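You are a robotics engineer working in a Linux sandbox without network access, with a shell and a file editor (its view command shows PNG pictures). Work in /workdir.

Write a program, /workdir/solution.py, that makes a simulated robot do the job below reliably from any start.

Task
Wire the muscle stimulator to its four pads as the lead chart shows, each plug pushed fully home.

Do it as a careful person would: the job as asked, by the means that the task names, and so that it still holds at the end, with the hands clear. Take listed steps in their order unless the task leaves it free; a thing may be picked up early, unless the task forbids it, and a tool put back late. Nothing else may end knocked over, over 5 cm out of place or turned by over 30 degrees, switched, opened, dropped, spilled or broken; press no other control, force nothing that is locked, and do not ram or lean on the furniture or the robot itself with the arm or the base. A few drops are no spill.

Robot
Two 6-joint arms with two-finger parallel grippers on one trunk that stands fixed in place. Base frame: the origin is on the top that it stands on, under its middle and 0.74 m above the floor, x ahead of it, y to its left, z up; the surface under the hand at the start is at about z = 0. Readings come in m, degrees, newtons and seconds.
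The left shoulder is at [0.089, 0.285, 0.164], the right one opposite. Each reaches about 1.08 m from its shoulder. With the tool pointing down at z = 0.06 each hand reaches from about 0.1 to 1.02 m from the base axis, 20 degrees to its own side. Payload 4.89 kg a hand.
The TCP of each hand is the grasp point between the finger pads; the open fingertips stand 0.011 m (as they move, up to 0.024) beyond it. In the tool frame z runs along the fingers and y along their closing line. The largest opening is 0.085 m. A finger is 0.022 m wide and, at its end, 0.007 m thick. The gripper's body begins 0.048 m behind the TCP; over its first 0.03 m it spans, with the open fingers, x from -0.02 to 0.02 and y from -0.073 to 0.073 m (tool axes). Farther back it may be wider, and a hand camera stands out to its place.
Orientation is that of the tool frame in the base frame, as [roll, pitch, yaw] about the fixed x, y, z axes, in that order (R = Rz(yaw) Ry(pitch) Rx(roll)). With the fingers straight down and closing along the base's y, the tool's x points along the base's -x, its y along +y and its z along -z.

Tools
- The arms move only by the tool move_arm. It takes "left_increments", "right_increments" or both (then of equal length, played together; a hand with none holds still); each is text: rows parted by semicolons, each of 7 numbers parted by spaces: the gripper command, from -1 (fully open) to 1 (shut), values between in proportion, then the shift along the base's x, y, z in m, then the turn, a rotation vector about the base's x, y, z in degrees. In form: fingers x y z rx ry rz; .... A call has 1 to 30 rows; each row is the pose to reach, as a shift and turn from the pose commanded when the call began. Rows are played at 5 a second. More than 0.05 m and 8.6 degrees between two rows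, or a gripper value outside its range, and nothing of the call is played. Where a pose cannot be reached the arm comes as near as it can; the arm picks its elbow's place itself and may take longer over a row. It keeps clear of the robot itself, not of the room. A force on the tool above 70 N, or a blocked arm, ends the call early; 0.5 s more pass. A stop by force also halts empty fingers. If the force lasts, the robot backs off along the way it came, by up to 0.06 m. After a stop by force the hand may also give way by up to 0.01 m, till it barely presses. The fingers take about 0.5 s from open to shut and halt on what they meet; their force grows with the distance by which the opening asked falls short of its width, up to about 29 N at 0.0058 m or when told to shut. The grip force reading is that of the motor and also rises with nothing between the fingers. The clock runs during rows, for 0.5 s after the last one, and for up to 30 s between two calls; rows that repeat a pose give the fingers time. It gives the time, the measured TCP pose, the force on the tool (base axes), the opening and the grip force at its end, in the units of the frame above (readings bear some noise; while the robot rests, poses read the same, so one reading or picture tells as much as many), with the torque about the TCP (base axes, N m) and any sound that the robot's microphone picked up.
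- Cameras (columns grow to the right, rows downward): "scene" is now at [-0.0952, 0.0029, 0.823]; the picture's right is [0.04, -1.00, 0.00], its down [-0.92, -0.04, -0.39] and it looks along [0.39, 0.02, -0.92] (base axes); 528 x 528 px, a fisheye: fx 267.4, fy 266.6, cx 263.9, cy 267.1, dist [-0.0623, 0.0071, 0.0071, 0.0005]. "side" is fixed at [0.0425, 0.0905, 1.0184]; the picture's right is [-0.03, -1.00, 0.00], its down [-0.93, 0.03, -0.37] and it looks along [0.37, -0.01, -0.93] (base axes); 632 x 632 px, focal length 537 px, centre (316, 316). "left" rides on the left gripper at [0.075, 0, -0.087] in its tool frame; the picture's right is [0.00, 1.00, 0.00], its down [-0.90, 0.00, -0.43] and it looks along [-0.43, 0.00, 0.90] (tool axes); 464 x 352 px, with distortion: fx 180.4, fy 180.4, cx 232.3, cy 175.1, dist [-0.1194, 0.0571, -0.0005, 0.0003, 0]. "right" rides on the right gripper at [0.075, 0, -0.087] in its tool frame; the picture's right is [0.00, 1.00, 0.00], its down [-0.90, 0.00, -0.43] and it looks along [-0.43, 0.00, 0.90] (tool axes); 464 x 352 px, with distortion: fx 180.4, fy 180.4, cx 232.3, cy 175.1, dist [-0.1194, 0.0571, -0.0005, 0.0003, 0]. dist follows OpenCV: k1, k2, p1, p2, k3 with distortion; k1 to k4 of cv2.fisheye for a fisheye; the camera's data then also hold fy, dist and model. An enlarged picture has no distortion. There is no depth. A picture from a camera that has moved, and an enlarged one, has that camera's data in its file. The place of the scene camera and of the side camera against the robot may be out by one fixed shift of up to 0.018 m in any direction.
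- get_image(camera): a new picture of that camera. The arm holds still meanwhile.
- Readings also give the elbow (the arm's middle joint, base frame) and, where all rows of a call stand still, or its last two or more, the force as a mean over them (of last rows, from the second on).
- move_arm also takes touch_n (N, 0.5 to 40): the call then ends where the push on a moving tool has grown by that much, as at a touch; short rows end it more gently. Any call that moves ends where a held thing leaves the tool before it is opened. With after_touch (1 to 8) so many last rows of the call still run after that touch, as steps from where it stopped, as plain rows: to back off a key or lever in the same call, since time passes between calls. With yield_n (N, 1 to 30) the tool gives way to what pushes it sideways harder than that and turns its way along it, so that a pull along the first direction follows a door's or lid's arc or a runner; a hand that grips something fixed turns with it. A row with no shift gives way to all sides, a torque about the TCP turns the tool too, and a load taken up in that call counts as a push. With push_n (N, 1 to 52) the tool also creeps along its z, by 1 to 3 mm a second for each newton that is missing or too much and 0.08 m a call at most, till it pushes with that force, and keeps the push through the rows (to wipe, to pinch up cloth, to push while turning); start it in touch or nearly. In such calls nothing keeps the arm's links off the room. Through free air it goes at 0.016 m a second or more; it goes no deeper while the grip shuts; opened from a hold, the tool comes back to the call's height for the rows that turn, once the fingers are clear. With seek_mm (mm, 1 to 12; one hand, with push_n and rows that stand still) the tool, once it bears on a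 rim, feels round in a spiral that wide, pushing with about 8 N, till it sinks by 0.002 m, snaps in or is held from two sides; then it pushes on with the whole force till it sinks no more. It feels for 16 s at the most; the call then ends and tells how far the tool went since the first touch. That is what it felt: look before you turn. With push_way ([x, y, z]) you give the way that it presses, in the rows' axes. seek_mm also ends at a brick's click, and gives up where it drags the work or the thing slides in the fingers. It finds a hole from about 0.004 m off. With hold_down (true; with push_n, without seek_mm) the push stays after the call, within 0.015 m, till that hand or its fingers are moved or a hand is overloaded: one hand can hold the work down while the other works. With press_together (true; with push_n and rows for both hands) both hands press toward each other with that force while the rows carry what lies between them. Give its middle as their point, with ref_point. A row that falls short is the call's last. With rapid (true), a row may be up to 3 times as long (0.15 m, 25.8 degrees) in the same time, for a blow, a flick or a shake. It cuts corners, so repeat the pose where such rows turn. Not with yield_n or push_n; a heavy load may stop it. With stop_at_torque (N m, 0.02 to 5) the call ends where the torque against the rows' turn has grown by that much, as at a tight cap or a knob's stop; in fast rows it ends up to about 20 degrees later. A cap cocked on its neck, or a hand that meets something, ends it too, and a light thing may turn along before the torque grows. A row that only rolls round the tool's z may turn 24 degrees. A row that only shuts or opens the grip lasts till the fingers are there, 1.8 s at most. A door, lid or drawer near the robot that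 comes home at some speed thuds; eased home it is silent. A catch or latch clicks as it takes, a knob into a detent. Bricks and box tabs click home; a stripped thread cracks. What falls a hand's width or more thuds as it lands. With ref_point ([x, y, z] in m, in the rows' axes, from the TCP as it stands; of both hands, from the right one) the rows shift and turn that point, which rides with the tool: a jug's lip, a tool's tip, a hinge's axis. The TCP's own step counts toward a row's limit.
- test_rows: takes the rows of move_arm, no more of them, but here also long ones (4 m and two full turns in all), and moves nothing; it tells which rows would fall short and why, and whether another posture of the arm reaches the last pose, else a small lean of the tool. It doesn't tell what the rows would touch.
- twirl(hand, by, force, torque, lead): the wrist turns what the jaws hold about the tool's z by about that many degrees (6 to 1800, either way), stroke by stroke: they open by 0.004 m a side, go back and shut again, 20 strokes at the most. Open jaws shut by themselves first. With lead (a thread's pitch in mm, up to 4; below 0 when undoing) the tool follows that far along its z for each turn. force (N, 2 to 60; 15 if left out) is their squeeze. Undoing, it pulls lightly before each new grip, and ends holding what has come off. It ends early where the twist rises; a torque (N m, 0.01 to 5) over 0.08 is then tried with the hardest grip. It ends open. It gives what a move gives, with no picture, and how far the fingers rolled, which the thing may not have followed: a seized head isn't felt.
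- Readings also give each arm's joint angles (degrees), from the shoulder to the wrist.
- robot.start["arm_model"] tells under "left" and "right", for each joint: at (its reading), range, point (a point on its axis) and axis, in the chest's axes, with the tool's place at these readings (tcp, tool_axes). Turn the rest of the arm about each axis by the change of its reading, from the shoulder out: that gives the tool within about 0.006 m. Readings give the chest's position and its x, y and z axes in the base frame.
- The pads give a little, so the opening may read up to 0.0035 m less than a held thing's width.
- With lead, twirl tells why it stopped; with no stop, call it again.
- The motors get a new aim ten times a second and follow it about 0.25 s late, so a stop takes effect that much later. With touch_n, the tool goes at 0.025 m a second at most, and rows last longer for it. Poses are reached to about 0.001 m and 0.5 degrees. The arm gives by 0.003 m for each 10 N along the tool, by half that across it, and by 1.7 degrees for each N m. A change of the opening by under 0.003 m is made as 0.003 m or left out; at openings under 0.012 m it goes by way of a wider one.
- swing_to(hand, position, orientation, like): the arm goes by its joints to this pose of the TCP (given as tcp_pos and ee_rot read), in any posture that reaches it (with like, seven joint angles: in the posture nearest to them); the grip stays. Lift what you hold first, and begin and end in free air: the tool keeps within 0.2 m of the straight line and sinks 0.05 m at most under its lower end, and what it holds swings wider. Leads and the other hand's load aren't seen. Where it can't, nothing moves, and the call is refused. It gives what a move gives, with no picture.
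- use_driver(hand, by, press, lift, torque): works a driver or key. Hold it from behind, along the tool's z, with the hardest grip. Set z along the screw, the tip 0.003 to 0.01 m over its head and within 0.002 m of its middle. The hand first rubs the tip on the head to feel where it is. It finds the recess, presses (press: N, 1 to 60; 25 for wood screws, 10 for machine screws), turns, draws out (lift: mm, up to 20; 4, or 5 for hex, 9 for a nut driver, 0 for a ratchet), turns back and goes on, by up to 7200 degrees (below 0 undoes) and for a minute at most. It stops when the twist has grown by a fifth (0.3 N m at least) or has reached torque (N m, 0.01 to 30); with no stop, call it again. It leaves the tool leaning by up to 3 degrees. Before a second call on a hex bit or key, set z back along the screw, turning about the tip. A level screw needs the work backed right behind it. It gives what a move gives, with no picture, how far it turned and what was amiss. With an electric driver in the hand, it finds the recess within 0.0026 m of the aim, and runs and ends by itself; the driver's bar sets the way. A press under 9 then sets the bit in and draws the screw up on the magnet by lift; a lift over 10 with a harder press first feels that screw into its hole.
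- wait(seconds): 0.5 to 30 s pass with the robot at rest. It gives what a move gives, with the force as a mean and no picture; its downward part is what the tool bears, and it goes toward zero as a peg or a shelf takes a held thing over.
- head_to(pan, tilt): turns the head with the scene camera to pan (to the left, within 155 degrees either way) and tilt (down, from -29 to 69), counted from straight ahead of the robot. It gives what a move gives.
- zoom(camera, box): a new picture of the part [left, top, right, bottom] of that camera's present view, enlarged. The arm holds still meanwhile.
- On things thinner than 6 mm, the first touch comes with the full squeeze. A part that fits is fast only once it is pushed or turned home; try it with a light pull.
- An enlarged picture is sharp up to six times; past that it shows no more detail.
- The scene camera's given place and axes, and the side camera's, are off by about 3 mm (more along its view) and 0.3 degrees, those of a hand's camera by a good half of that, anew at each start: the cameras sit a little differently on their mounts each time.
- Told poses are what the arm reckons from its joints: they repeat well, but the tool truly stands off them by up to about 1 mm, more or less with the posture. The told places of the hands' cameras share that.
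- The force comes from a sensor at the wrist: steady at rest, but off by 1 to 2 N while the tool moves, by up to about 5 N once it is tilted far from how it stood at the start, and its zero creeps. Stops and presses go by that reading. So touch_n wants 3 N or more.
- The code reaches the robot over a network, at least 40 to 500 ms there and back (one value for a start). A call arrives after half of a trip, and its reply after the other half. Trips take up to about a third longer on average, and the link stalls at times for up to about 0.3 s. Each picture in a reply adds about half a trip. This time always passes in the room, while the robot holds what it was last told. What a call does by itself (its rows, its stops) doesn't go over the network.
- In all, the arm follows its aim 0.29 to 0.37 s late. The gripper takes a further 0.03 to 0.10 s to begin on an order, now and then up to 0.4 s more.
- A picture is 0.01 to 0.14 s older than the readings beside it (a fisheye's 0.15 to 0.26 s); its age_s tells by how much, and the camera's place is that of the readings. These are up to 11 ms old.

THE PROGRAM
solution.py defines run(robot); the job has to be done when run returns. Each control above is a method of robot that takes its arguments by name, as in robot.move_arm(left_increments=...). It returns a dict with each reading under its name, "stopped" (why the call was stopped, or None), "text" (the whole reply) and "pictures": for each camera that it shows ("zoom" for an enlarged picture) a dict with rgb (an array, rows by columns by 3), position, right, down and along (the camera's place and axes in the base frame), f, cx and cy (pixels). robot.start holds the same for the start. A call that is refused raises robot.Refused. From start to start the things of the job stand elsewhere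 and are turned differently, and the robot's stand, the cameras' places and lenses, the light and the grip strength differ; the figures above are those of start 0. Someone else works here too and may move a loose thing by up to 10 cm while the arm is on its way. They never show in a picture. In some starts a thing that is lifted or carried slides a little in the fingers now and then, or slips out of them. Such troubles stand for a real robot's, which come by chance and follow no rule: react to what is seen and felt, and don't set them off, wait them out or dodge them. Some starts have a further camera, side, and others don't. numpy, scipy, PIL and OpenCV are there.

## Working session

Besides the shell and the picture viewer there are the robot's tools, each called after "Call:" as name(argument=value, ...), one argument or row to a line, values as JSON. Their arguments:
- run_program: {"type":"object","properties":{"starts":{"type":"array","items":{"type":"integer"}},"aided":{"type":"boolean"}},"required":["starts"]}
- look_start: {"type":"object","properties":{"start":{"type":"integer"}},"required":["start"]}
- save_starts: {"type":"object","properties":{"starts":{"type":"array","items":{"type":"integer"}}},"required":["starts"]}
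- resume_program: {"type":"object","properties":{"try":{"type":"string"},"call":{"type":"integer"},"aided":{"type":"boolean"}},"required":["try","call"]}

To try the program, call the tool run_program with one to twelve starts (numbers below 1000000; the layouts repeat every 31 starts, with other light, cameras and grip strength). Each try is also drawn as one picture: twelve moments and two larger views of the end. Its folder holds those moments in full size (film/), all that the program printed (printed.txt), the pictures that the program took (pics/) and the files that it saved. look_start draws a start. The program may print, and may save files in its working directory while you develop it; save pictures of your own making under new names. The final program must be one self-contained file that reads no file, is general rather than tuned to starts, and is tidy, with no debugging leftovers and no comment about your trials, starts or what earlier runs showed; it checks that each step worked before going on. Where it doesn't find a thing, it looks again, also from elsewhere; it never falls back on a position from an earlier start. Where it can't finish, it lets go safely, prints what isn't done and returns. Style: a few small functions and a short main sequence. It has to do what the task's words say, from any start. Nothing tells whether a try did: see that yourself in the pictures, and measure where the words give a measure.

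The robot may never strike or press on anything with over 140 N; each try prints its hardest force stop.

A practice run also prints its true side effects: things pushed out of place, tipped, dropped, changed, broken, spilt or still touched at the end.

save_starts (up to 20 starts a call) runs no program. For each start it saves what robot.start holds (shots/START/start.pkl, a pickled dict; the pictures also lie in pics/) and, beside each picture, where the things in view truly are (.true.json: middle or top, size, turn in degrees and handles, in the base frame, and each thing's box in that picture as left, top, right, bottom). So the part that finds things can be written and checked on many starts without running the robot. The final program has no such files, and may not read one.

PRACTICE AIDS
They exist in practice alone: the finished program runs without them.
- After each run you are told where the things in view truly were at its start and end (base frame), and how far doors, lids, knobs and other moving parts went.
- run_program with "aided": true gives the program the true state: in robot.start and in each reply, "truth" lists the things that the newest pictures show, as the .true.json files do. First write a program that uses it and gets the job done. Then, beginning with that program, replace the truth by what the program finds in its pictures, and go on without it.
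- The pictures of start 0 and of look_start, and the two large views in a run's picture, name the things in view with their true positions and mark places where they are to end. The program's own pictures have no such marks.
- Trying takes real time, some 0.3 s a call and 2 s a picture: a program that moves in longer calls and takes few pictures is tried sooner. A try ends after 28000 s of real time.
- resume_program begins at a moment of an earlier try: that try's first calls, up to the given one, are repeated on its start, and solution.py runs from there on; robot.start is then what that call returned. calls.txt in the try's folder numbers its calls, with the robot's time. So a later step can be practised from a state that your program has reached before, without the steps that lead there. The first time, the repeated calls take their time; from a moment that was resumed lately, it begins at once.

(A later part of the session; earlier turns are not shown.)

```bash
cd /workdir && ls && wc -l src/*.py && cat src/p0_head.py src/p2_arm.py
```

```text
__pycache__
br.py
build.sh
cal.py
cal2.py
cb.py
cb2.py
devlib.py
devtail.py
e2.py
ed.py
fitc.py
fz.py
held.py
ko.py
ko2.py
ko3.py
ko4.py
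ko5.py
lg.sh
meas.py
mm.py
mont.py
pics
pl.py
plan.py
pm.py
pm2.py
reach.py
rect.py
runs
seat.py
seat2.py
seg.py
seg.sh
shots
sl.py
solution.py
src
src_021
src_022
src_023
src_028
src_030
start0
sv.py
sw.py
sw2.py
t1.py
t10.py
t11.py
t12.py
t2.py
t3.py
t4.py
t5.py
t6.py
t7.py
t8.py
t9.py
tab.py
tb.py
tm.py
tv.py
tv1.py
v
vz.py
wk.sh
zz.py
   82 src/p0_head.py
  367 src/p1_vision.py
  178 src/p2_arm.py
  324 src/p3_scene.py
  425 src/p4_plugs.py
  295 src/p5_cords.py
  134 src/p6_main.py
 1805 total
"""Wire the muscle stimulator to its four pads as the lead chart shows.

The head camera surveys the table and reads the chart. The right hand seats each lead's plugs,
first in the pad, then in the output, aiming with its own camera. A lead that it cannot take
where it lies is carried by its cord to a free place first. Lengths are in m, angles in degrees.
"""
from contextlib import suppress
from dataclasses import dataclass, field
from itertools import product, takewhile

import cv2
import numpy as np
from scipy import ndimage
from scipy.optimize import least_squares, linear_sum_assignment
from scipy.spatial import cKDTree
from scipy.spatial.distance import cdist
from scipy.spatial.transform import Rotation

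X, Y, UP = np.eye(3)

HUES = {'red': -30, 'blue': 113, 'yellow': -80, 'green': -163}
CHROMA = {'red': 0.8, 'blue': 0.75, 'yellow': 0.9, 'green': 0.47}
GLYPHS = {'A': '01110 01110 01010 01010 11011 11111 11011', 'B': '11110 11011 11011 11110 11011 11011 11111',
          'C': '01110 11011 11010 11000 11000 11011 01110', 'D': '11110 11011 11011 11011 11011 11011 11110'}

PIN, BODY, PLUG_RADIUS, FILLET, CORD = 0.014, 0.0282, 0.006, 0.001, 0.5
SLEEVE, SLEEVE_RADII = 0.01, (0.004, 0.0028)
BOARD, BOARD_TOP = (-0.075, 0.075, -0.11, 0.11), 0.008
DISC_RADIUS, DISC_TOP, HOLE_RADIUS = 0.0289, 0.01, 0.0023
PADS = np.array([[u, v, 0.028] for u in (0.037, -0.037) for v in (0.045, -0.045)])
CASE, CASE_TOP = (-0.055, 0.055, -0.1, 0.1), 0.074
LABEL, DISPLAY = (-0.02, 0.0435, -0.0878, 0.0878), (-0.0136, 0.0152, -0.0002, 0.08)
SOCKETS = np.array([[-0.055, v, 0.036] for v in (0.066, 0.022, -0.022, -0.066)])
HOME = 0.002
THINGS = {'pad': 'pad board', 'output': 'muscle stimulator'}
SHAPES = {'pad': (BOARD, BOARD_TOP), 'output': (CASE, CASE_TOP)}


class Trouble(Exception):
    """A step did not work."""


# ---------------------------------------------------------------- geometry

def unit(v):
    return v / np.linalg.norm(v, axis=-1, keepdims=True)


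def turn(axis, degrees):
    return Rotation.from_rotvec(np.asarray(axis) * degrees, degrees=True).as_matrix()


def angle_of(R):
    return np.degrees(np.arccos(np.clip((np.trace(R) - 1) / 2, -1, 1)))


def heading(degrees):
    return turn(UP, degrees)[:, 0]


def tilted(pose):
    return turn(UP, pose[3]) @ turn([*pose[4:], 0, 0, 0][:3], 1)


def placed(pose, points):
    """Base-frame places of points of a thing whose pose is (x, y, z, yaw), or that with roll and pitch."""
    return np.asarray(points) @ tilted(pose).T + pose[:3]


def grid(low, high, step):
    """Points (x, y) of a rectangle, x along the rows."""
    return np.stack(np.meshgrid(*(np.arange(a, b + step / 2, step) for a, b in zip(low, high)), indexing='ij'), -1)


def at_height(xy, z):
    return np.concatenate([xy, np.full(np.shape(xy)[:-1] + (1,), z)], -1)


def inside(u, v, box):
    return (u > box[0]) & (u < box[1]) & (v > box[2]) & (v < box[3])


# ---------------------------------------------------------------- the arms

SHOULDER, UPPER_ARM, FOREARM, SIDESTEP, WRIST, TOOL = np.array([0.06, -0.42, 0.164]), 0.425, 0.392, 0.134, 0.1, 0.242
MIRROR = {'right': np.array([1, 1, 1]), 'left': np.array([1, -1, 1])}
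LIMITS = np.array([[-160, 160], [-85, 100], [12, 163], [-58, 265], [15, 165], [-168, 168]])
OTHER = {'right': 'left', 'left': 'right'}
ARMS_APART = 0.03
PARK = np.array([80, -15, 45, 30, 90, 0])
FINGERTIP, PAD_HALF = 0.0235, 0.011
LENS_PLACE, LENS_AXES = np.array([0.075, 0, -0.087]), np.array([[0, -0.9, -0.43], [1, 0, 0], [0, -0.43, 0.9]])
# Balls (x, y, z, radius) that cover the nearly shut hand and its camera, in the tool frame.
HAND_BALLS = np.array([(x, side * y, z, r) for side in (1, -1) for x, y, z, r in (
    (0.006, 0.017, 0.018, 0.005), (-0.006, 0.017, 0.018, 0.005), (0, 0.014, 0.005, 0.01), (0, 0.019, -0.01, 0.012),
    (0, 0.03, -0.03, 0.016), (0, 0.038, -0.05, 0.018), (0, 0.048, -0.07, 0.019))] + [
    (0.081, 0, -0.1, 0.026), (0.05, 0, -0.125, 0.02), (-0.016, 0, -0.06, 0.02), (0, 0, -0.1, 0.04), (0, 0, -0.14, 0.04),
    (0, 0, -0.19, 0.042)])
FINGER_BALLS = HAND_BALLS[:, 2] > 0


def ball_chain(start, end, radius, count):
    return np.c_[np.linspace(start, end, count), np.full(count, radius)]


POST_BALLS = np.vstack([ball_chain([0, 0, 0.02], [-0.1, 0, 0.8], 0.03, 20), [[0.035, 0, 0.085, 0.03]]])


def forward(hand, q):
    """The TCP pose at these joint angles, and balls covering the arm's outer links and its base."""
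    pan, lift, elbow, pitch, swing, roll = np.radians(q)
    out, side = np.array([np.cos(pan), np.sin(pan), 0]), np.array([-np.sin(pan), np.cos(pan), 0])
    joint = SHOULDER + UPPER_ARM * (np.sin(lift) * out + np.cos(lift) * UP)
    wrist = joint + FOREARM * (np.sin(lift + elbow) * out + np.cos(lift + elbow) * UP)
    slope = lift + elbow - pitch
    ahead, below = np.cos(slope) * out - np.sin(slope) * UP, -np.sin(slope) * out - np.cos(slope) * UP
    flange = wrist + SIDESTEP * side + WRIST * ahead
    z = np.sin(swing) * below + np.cos(swing) * side
    x = -np.cos(roll) * ahead - np.sin(roll) * np.cross(z, ahead)
    links = np.vstack([ball_chain(flange, flange - WRIST * ahead, 0.045, 3),
                       ball_chain(wrist + 0.07 * side, wrist - 0.013 * side, 0.045, 3),
                       ball_chain(wrist, joint, 0.045, 8), ball_chain(joint, joint + 0.147 * side, (0.058, 0.07, 0.097), 3),
                       ball_chain(joint + 0.138 * side, SHOULDER + 0.138 * side, 0.052, 8)[1:-1]])
    base = np.vstack([ball_chain(SHOULDER * [1, 1, 0], SHOULDER - 0.1 * UP, 0.075, 2),
                      ball_chain(SHOULDER - 0.06 * UP, SHOULDER + 0.02 * UP, 0.06, 3),
                      ball_chain(SHOULDER + 0.05 * side, SHOULDER + 0.136 * side, 0.058, 4)])
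    m = MIRROR[hand]
    R = np.c_[x * m, np.cross(z * m, x * m), z * m]
    return ((flange + TOOL * z) * m, R), links * np.r_[m, 1], base * np.r_[m, 1]


def hand_balls(pose):
    return np.c_[HAND_BALLS[:, :3] @ pose[1].T + pose[0], HAND_BALLS[:, 3]]


def arm_balls(hand, q):
    pose, links, base = forward(hand, q)
    return np.vstack([hand_balls(pose), links, base + [0, 0, 0, 0.008]])


def gaps_between(ours, theirs):
    """For each of our balls, the gap to the nearest of theirs."""
    return (cdist(ours[:, :3], theirs[:, :3]) - theirs[:, 3]).min(1) - ours[:, 3]


def inverse(hand, pose):
    """Joint angles for a TCP pose, elbow up, or None."""
    p, x, z = (v * MIRROR[hand] for v in (pose[0], pose[1][:, 0], pose[1][:, 2]))
    flange = p - TOOL * z - SHOULDER
    if np.hypot(*flange[:2]) <= SIDESTEP:
        return None
    pan = np.arctan2(flange[1], flange[0]) - np.arcsin(SIDESTEP / np.hypot(*flange[:2]))
    out, side = np.array([np.cos(pan), np.sin(pan), 0]), np.array([-np.sin(pan), np.cos(pan), 0])
    slope = np.arctan2(-z @ out, -z[2])
    ahead = np.cos(slope) * out - np.sin(slope) * UP
    wrist = flange - SIDESTEP * side - WRIST * ahead
    cosine = (wrist @ wrist - UPPER_ARM ** 2 - FOREARM ** 2) / (2 * UPPER_ARM * FOREARM)
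    if abs(cosine) > 1:
        return None
    elbow = np.arccos(cosine)
    lift = np.arctan2(wrist @ out, wrist[2]) - np.arctan2(FOREARM * np.sin(elbow), UPPER_ARM + FOREARM * cosine)
    q = np.degrees([pan, lift, elbow, lift + elbow - slope, np.arccos(np.clip(z @ side, -1, 1)),
                    np.arctan2(-x @ np.cross(z, ahead), -x @ ahead)])
    return q if ((q > LIMITS[:, 0]) & (q < LIMITS[:, 1])).all() else None


def spin(hand, pose):
    """How far the joints have turned the hand about the vertical at a pose."""
    q = inverse(hand, pose)
    return 0 if q is None else q[0] - q[5]


def shifted(pose, by):
    return pose[0] + by, pose[1]


def between(a, b, share):
    turning = Rotation.from_matrix(b[1] @ a[1].T).as_rotvec(degrees=True)
    return a[0] + share * (b[0] - a[0]), turn(turning, share) @ a[1]


def rows_apart(a, b, step):
    return max(np.linalg.norm(a[0] - b[0]) / step, angle_of(a[1] @ b[1].T) / 7)


def straight(start, end, step):
    """Poses along a straight line, one for each row."""
    count = max(1, int(np.ceil(rows_apart(start, end, step))))
    return [between(start, end, k / count) for k in range(1, count + 1)]


def swung(hand, start, end, step):
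    """Poses on the way from one set of joint angles to another, one for each row."""
    probe = [forward(hand, q)[0] for q in np.linspace(start, end, 13)]
    count = int(np.ceil(12.5 * max(rows_apart(a, b, step) for a, b in zip(probe, probe[1:]))))
    return [forward(hand, q)[0] for q in np.linspace(start, end, count + 1)[1:]]


class Arm:
    """One arm, with its latest readings, balls that cover it and the pose that it was last told."""

    def __init__(self, robot, hand):
        self.robot, self.hand = robot, hand
        self.read(robot.start)
        self.told, self.opening, self.taken_at, self.bracing = self.pose, min(self.width, 0.085), None, False

    def read(self, reply):
        def value(name):
            return np.array(reply[f'{self.hand}_{name}'])
        self.pose = value('tcp_pos'), Rotation.from_euler('xyz', value('ee_rot'), degrees=True).as_matrix()
        self.q, self.width, self.force = np.delete(value('joint angles'), 2), value('width'), value('wrist_force')
        self.stopped = reply['stopped']
        self.balls = arm_balls(self.hand, self.q)

    def play(self, poses, at_once=20, **options):
        """Go through these poses, so many in each call; False if the arm was stopped or fell short."""
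        for first in range(0, len(poses), at_once):
            part, start = poses[first:first + at_once], self.told
            rows = [[1 - self.opening / 0.0425, *(p - start[0]),
                     *Rotation.from_matrix(R @ start[1].T).as_rotvec(degrees=True)] for p, R in part]
            text = '; '.join(' '.join(f'{number:.5f}' for number in row) for row in rows)
            try:
                self.read(self.robot.move_arm(**{f'{self.hand}_increments': text}, **options))
            except self.robot.Refused as refusal:
                raise Trouble(f'a move of the {self.hand} arm was refused: {refusal}') from refusal
            load, (p, R) = np.linalg.norm(self.force), part[-1]
            if self.stopped or np.linalg.norm(self.pose[0] - p) > 0.003 + 0.0004 * load \
                    or angle_of(self.pose[1] @ R.T) > 3 + 0.1 * load:
                self.told = self.pose
                return False
            self.told = between(part[-1], self.pose, 0.25 if load < 2.5 else 0)
        return True

    def follow(self, poses, **options):
        if not self.play(poses, **options):
            raise Trouble(f'the {self.hand} arm did not get there: {self.stopped}')

    def go(self, pose, step=0.04, **options):
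        self.follow(straight(self.told, pose, step), **options)

    def grip(self, opening):
        self.opening = opening
        self.play([self.told])

    def take(self):
        self.taken_at = self.pose
        self.grip(0)

    def look(self, at=None, zoom=1.0):
        """An undistorted picture from the hand camera: all of its view, or enlarged round a point."""
        lens, (p, R) = self.robot.start['pictures'][self.hand], self.pose
        size = np.array(lens['rgb'].shape[1::-1])
        middle = size / 2
        if at is not None:
            ray = (R.T @ (at - p) - LENS_PLACE) @ LENS_AXES
            middle = np.clip(lens['f'] * ray[:2] / ray[2] + middle, size / zoom / 2, size - size / zoom / 2)
        box = np.r_[middle - size / zoom / 2, middle + size / zoom / 2]
        return self.robot.zoom(camera=self.hand, box=np.round(box).astype(int).tolist())['pictures']['zoom']
```

```bash
cd /workdir && cat src/p3_scene.py
```

```text
# ---------------------------------------------------------------- the scene

@dataclass
class Lead:
    """A line of the chart. Each end ('pad', 'output') that was put in is noted with how it was held, and its gap."""
    colour: str
    output: int
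    letter: str
    pad: int
    seated: dict = field(default_factory=dict)
    gaps: dict = field(default_factory=dict)
    setbacks: list = field(default_factory=list)
    grips_tried: list = field(default_factory=list)
    snags: int = 0
    tugs: int = 0
    moved: bool = False

    def undone(self):
        return [end for end in THINGS if self.gaps.get(end, PIN) > HOME]


@dataclass
class Scene:
    """What the head camera shows. Marks are the points of the table that have a lead's colour."""
    eye: np.ndarray
    arms: dict
    leads: list
    poses: dict
    first: 'Scene' = None
    wall: float = 9.0
    clutter: np.ndarray = None
    marks: dict = field(default_factory=dict)
    cords: dict = field(default_factory=dict)
    plugs: dict = field(default_factory=dict)
    obstacles: list = field(default_factory=list)
    braces: dict = field(default_factory=dict)

    def hole(self, lead, end):
        """Where this end of the lead belongs, and the way that it goes in."""
        pose = self.poses[end]
        if end == 'pad':
            return placed(pose, PADS[lead.pad]), -UP
        return placed(pose, SOCKETS[lead.output]), heading(pose[3])

    def first_end(self, lead, xy):
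        """The end to be wired next, of a lead whose loose plugs lie here: of two, the one whose thing is nearer."""
        loose = [end for end in THINGS if end not in lead.seated]
        return min(loose, key=lambda end: abs(self.poses[end][1] - xy[1]))

    def seated_body(self, lead, end, length):
        hole, way = self.hole(lead, end)
        return hole - np.linspace(0.004, length, 8)[:, None] * way

    def shadow(self, points):
        """The points of the table that these points hide from the head camera."""
        return (self.eye + (points - self.eye) * self.eye[2] / (self.eye[2] - points[..., 2:]))[..., :2]

    def cover(self, end):
        """The points of the table that the board or the stimulator stands on or hides."""
        box, top = SHAPES[end]
        return self.shadow(np.vstack([footprint(self.poses[end], box, z) for z in np.linspace(0, top, 5)]))

    def map_obstacles(self):
        """List what stands on the table, each as the points that it covers and its height."""
        board, case = self.poses['pad'], self.poses['output']
        found = [(self.clutter, 0.2), (footprint(case, CASE), CASE_TOP), (footprint(board, BOARD), BOARD_TOP),
                 (np.vstack([ring(pad, 0.012, 12)[0] for pad in placed(board, PADS)]), PADS[0, 2])]
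        for lead in self.leads:
            for end in lead.seated:
                body = self.seated_body(lead, end, 0.045)
                found.append((np.vstack([ring(point, PLUG_RADIUS, 6)[0] for point in body]), body[-1, 2] + PLUG_RADIUS))
        self.obstacles = [(cKDTree(points[:, :2]), top) for points, top in found if len(points)]
        self.braces = {}

    def gap_to(self, balls):
        """The least gap between these balls and what stands on the table."""
        return min((np.hypot(tree.query(balls[:, :2])[0], np.maximum(balls[:, 2] - top, 0)) - balls[:, 3]).min()
                   for tree, top in self.obstacles)


def footprint(pose, box, z=0):
    return placed(pose, at_height(grid(box[::2], box[1::2], 0.005), z).reshape(-1, 3))


def distance_to(xy, points, most=1.0):
    """How far each of the places xy lies from the nearest of the points, on the table."""
    if not len(points):
        return np.full(np.shape(xy)[:-1], most)
    tree = cKDTree(np.asarray(points)[:, :2])
    return np.minimum(tree.query(np.asarray(xy)[..., :2], distance_upper_bound=most)[0], most)


def near(xy, points, distance):
    return distance_to(xy, points, distance) < distance


class Head:
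    """The camera on the robot's head."""

    def __init__(self, robot):
        self.robot, self.lens, self.chart, self.first = robot, None, None, None
        self.shift, self.calibrated = np.zeros(3), False

    def corrected(self, pic):
        return dict(pic, position=pic['position'] + self.shift)

    def correct(self, shift):
        """Take the camera to stand off its told place by this shift, and forget what was surveyed before."""
        self.shift, self.first = shift, None
        self.lens, self.chart = self.corrected(self.lens), self.corrected(self.chart)

    def aim(self, pan):
        self.robot.head_to(pan=pan, tilt=67)
        self.lens = self.corrected(self.robot.get_image(camera='scene')['pictures']['scene'])

    def look(self, points):
        """An undistorted picture that takes in these points."""
        pixels = project(self.lens, points)
        middle, half = (pixels.min(0) + pixels.max(0)) / 2, np.ptp(pixels, axis=0).max() / 2
        box = np.clip([middle - half, middle + half], 0, self.lens['rgb'].shape[1::-1]).ravel()
        return self.corrected(self.robot.zoom(camera='scene', box=np.round(box).astype(int).tolist())['pictures']['zoom'])

    def look_over(self, xs, ys):
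        return self.look([[x, y, 0] for x in np.linspace(*xs, 3) for y in np.linspace(*ys, 3)])

    def behind_chart(self, xy):
        """Which places on the table the chart hides."""
        sheet = np.linalg.inv(chart_sheet(find_bars(self.chart)))
        spots = cv2.perspectiveTransform(project(self.chart, at_height(xy, 0)), sheet)
        return inside(spots[..., 0], spots[..., 1], (-0.3, 1.3, -2.5, 3.6))


def find_wall(view, xy):
    """The y of the dark crease at the foot of a wall to the left, if there is one."""
    profile = np.median(view[xy[:, 0, 0] > 0.25].mean(-1), 0)
    dip = (ndimage.gaussian_filter1d(profile, 12) - ndimage.gaussian_filter1d(profile, 2)) * (xy[0, :, 1] > 0.5)
    return xy[0, dip.argmax(), 1] if dip.max() > 0.1 else 9.0


def large_parts(mask, gap, area, step):
    """The parts of a mask, joined over this gap, that cover at least this area."""
    parts, _ = ndimage.label(cv2.dilate(np.uint8(mask), disc(gap, step)))
    return (np.bincount(parts.ravel(), mask.ravel())[parts] * step ** 2 > area) & (parts > 0)


def long_parts(mask, gap, length, step):
    """The parts of a mask, joined over this gap, that reach over at least this length."""
    parts, _ = ndimage.label(cv2.dilate(np.uint8(mask), disc(gap, step)))
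    spans = [np.hypot(*(np.array(parts[box].shape) * step - gap)) for box in ndimage.find_objects(parts)]
    return np.array([0, *spans])[parts] > length


def find_clutter(view, step, known):
    """Mask of whatever else stands on the table, with all that it hides."""
    edges = (ndimage.gaussian_gradient_magnitude(view.mean(-1), 0.002 / step) > 15 * step) & ~known
    edges &= large_parts(edges, 0.012, 0.0006, step)
    border = int(0.05 / step)
    closed = cv2.morphologyEx(np.pad(np.uint8(edges), border), cv2.MORPH_CLOSE, disc(0.06, step))
    closed[-border:] = closed[:, :border] = 1
    filled = ndimage.binary_fill_holes(closed)[border:-border, border:-border]
    return filled & large_parts(filled, step, 0.003, step)


def find_flats(pics):
    """Poses of the board, which takes the leads' pad ends, and of the stimulator."""
    yaws = range(-45, 46, 3)
    poses = {'pad': find_flat(pics, 'pad', (0.1, -0.3), (0.55, 0.6), yaws, 0.45),
             'output': find_flat(pics, 'output', (0.2, -0.1), (0.5, 0.7), yaws, 0.35)}
    if any(pose is None for pose in poses.values()):
        raise Trouble('the pad board or the stimulator is not in view')
    return poses


def find_leads(scene, masks, xy, step):
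    """Note the marks, the cord and the loose plugs of each lead."""
    for colour, mask in masks.items():
        mask = mask * long_parts(mask > 0.5, 0.009, 0.044, step)
        scene.marks[colour], scene.cords[colour], scene.plugs[colour] = xy[mask > 0.5], [], []
        lead = next(lead for lead in scene.leads if lead.colour == colour)
        if len(scene.marks[colour]):
            crop = ndimage.find_objects(cv2.dilate(np.uint8(mask > 0.5), disc(0.02, step)))[0]
            seated = [spot for end in lead.seated for spot in scene.shadow(scene.seated_body(lead, end, 0.05))]
            cord = find_cord(mask[crop], xy[crop], step, range(0, 180, 10), 0.015)
            slant = (scene.marks[colour].mean(0) - scene.eye[:2]) / scene.eye[2]
            plugs = find_plugs(mask[crop], xy[crop], step, range(0, 360, 10), slant)
            scene.cords[colour] = [spot for spot in cord if not near(spot, seated, 0.05) and not near(spot, plugs, 0.03)]
            scene.plugs[colour] = [plug for plug in plugs if not near(plug, seated, 0.02)][:2 - len(lead.seated)]


def check_seats(head, scene, end):
    """Measure how deep the plugs at this end sit; those that are gone count as loose again."""
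    pose, box = scene.poses[end], BOARD if end == 'pad' else (-0.12, 0.06, -0.11, 0.11)
    pic = head.look(footprint(pose, box, 0.04))
    scene.poses[end] = fit_flat(pic, end, pose)
    for lead in scene.leads:
        if end in lead.seated:
            lead.gaps[end] = seat_gap(pic, lead.colour, *scene.hole(lead, end))
            if lead.gaps[end] is None:
                del lead.gaps[end], lead.seated[end]
    scene.poses[end] = pose


def survey(head, arms, leads):
    """Find everything on the table; both arms have to be parked."""
    pics = [head.look_over((0.02, 0.66), (y - 0.24, y + 0.24)) for y in (-0.24, 0.22, 0.7)]
    scene, step = Scene(pics[0]['position'], arms, leads, find_flats(pics)), 0.0015
    for end in THINGS:
        if any(end in lead.seated for lead in leads):
            check_seats(head, scene, end)
    xy = grid((0.0, -0.5), (0.66, 1.0), step)
    view = top_view(pics, at_height(xy, 0.004))
    scene.wall = find_wall(view, xy)
    bases = near(xy, scene.shadow(np.vstack([forward(hand, PARK)[2][:, :3] for hand in MIRROR])), 0.11)
    post = near(xy, scene.shadow(POST_BALLS[[0, 1, 2, -1], :3]), 0.07)
    label = near(xy, scene.shadow(footprint(scene.poses['output'], LABEL, CASE_TOP)), 0.008)
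    things = near(xy, np.vstack([scene.cover(end) for end in THINGS]), 0.025)
    masks = {colour: lead_mask(view, colour, step) * ~label for colour in HUES}
    masks['blue'] *= ~near(xy, scene.shadow(np.vstack([forward(hand, PARK)[2][3:, :3] for hand in MIRROR])), 0.085)
    coloured = cv2.dilate(np.uint8(sum(masks.values()) > 0.5), disc(0.022, step)) > 0
    clutter = head.behind_chart(xy) | find_clutter(
        view, step, bases | post | things | coloured | (xy[..., 1] > scene.wall - 0.03))
    scene.clutter = xy[::4, ::4][clutter[::4, ::4]]
    scene.first = head.first = head.first or scene
    scene.clutter = np.unique(np.vstack([scene.clutter, scene.first.clutter]), axis=0)
    find_leads(scene, {colour: mask * ~clutter * (xy[..., 1] < scene.wall + 0.01) for colour, mask in masks.items()},
               xy, step)
    scene.map_obstacles()
    return scene


def look_at_chart(head):
    """An enlarged picture of the lead chart."""
    for y in (0.15, -0.1, 0.4, -0.35):
        wide = head.look_over((0.45, 0.9), (y - 0.28, y + 0.28))
        with suppress(Trouble):
            corners = np.float32([[[-0.4, -2.5], [1.4, -2.5], [-0.4, 4], [1.4, 4]]])
            pixels = cv2.perspectiveTransform(corners, chart_sheet(find_bars(wide)))[0] - [wide['cx'], wide['cy']]
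            return head.look(wide['position'] + wide['along'] * wide['f'] + pixels @ [wide['right'], wide['down']])
    raise Trouble('the lead chart is not in view')


def read_wiring(head):
    """The leads as the chart lists them, each with its output and its pad."""
    head.chart = look_at_chart(head)
    board = find_flats([head.look_over((0.02, 0.66), (y - 0.24, y + 0.24)) for y in (-0.1, 0.35)])['pad']
    letters = read_pads(head.look(footprint(board, 1.15 * np.array(BOARD))), board)
    return [Lead(colour, output, letter, letters.index(letter))
            for output, (colour, letter) in enumerate(read_chart(head.chart))]


# ---------------------------------------------------------------- keeping clear

def clearance(scene, hand, pose, alone=False):
    """The least gap, at this pose, between the arm and the scene, itself and (unless alone) the other arm."""
    q = inverse(hand, pose)
    if q is None:
        return -1
    (_, links, base), tool = forward(hand, q), hand_balls(pose)
    balls = np.vstack([tool, links])
    own = min(gaps_between(balls[:len(tool) + 6], base).min() - 0.032, gaps_between(tool, links[8:]).min() - 0.03,
              (LIMITS[2, 1] - 4.3 - q[2]) / 200)
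    gaps = [own * (1 if own > 0 else 6), scene.wall - 0.005 - (balls[:, 1] + balls[:, 3]).max(), scene.gap_to(balls),
            np.subtract(*np.vstack([tool[~FINGER_BALLS], links])[:, 2:].T).min() + 0.01,
            gaps_between(balls, POST_BALLS).min()]
    if not alone:
        gaps.append(gaps_between(np.vstack([balls, base]), scene.arms[OTHER[hand]].balls).min() - ARMS_APART)
    return min(gaps)


def room(scene, hand, *poses):
    return min(clearance(scene, hand, pose) for pose in poses)


def best_of(options, gap_of, enough=0.015, least=0.002):
    """Of (cost, option) pairs, the option with the most room for its cost; None if none has room."""
    best, score = None, -np.inf
    for cost, option in sorted(options, key=lambda pair: pair[0]):
        if enough - cost <= score:
            break
        gap = min(gap_of(option), enough)
        if gap > least and gap - cost > score:
            best, score = option, gap - cost
    return best


def ways(arm, stops):
    """(cost, joint angles) of ways through these stops: direct, raised or swung out at the ends, or round by the front."""
    for detours in product([(0, 0), (0, 10), (0, 20), (0, 35), (15, 5), (30, 15)], repeat=2):
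        first, last = (q - [out, rise, 0, rise / 2, 0, 0] for q, (out, rise) in zip((stops[0], stops[-1]), detours))
        yield np.sum(detours) / 4000, [stops[0], first, *stops[1:-1], last, stops[-1]]
    ends = [forward(arm.hand, q)[0] for q in (stops[0], stops[-1])]
    for *p, (_, R) in product((0.25, 0.37, 0.5), (-0.3, -0.15, 0, 0.15), (0.2, 0.3, 0.42), ends):
        hub = np.array(p) * MIRROR[arm.hand]
        if (q := inverse(arm.hand, (hub, R))) is not None:
            yield sum(np.linalg.norm(hub - end[0]) for end in ends) / 70, [stops[0], q, stops[-1]]


def travel(arm, scene, goal, via=(), step=0.045, least=-0.005, anchor=None):
    """Swing the arm to a pose by the shortest way that passes everything and keeps within a cord's length of the anchor."""
    stops = [inverse(arm.hand, pose) for pose in (arm.told, *via, goal)]
    stops[0] = arm.q if stops[0] is None else stops[0]
    if any(q is None for q in stops):
        raise Trouble(f'that is out of the {arm.hand} arm\'s reach')

    def path(corners):
        return [pose for a, b in zip(corners, corners[1:]) for pose in swung(arm.hand, a, b, step)] or [goal]

    def gap(corners):
        least_gap, floor = 1, min(arm.told[0][2], goal[0][2]) - 0.04
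        for pose in path(corners):
            if least_gap > least and min(np.linalg.norm(pose[0] - end[0]) for end in (arm.told, goal)) > 0.03:
                slack = 1 if anchor is None else CORD + 0.02 - np.linalg.norm(pose[0] - anchor)
                least_gap = min(least_gap, clearance(scene, arm.hand, pose), pose[0][2] - floor, slack)
        return least_gap
    corners = best_of(ways(arm, stops), gap, 0.02, least)
    if corners is None:
        raise Trouble(f'the {arm.hand} arm has no clear way there')
    arm.follow(path(corners))


def park(arm, scene):
    travel(arm, scene, forward(arm.hand, PARK)[0], least=-9)
```

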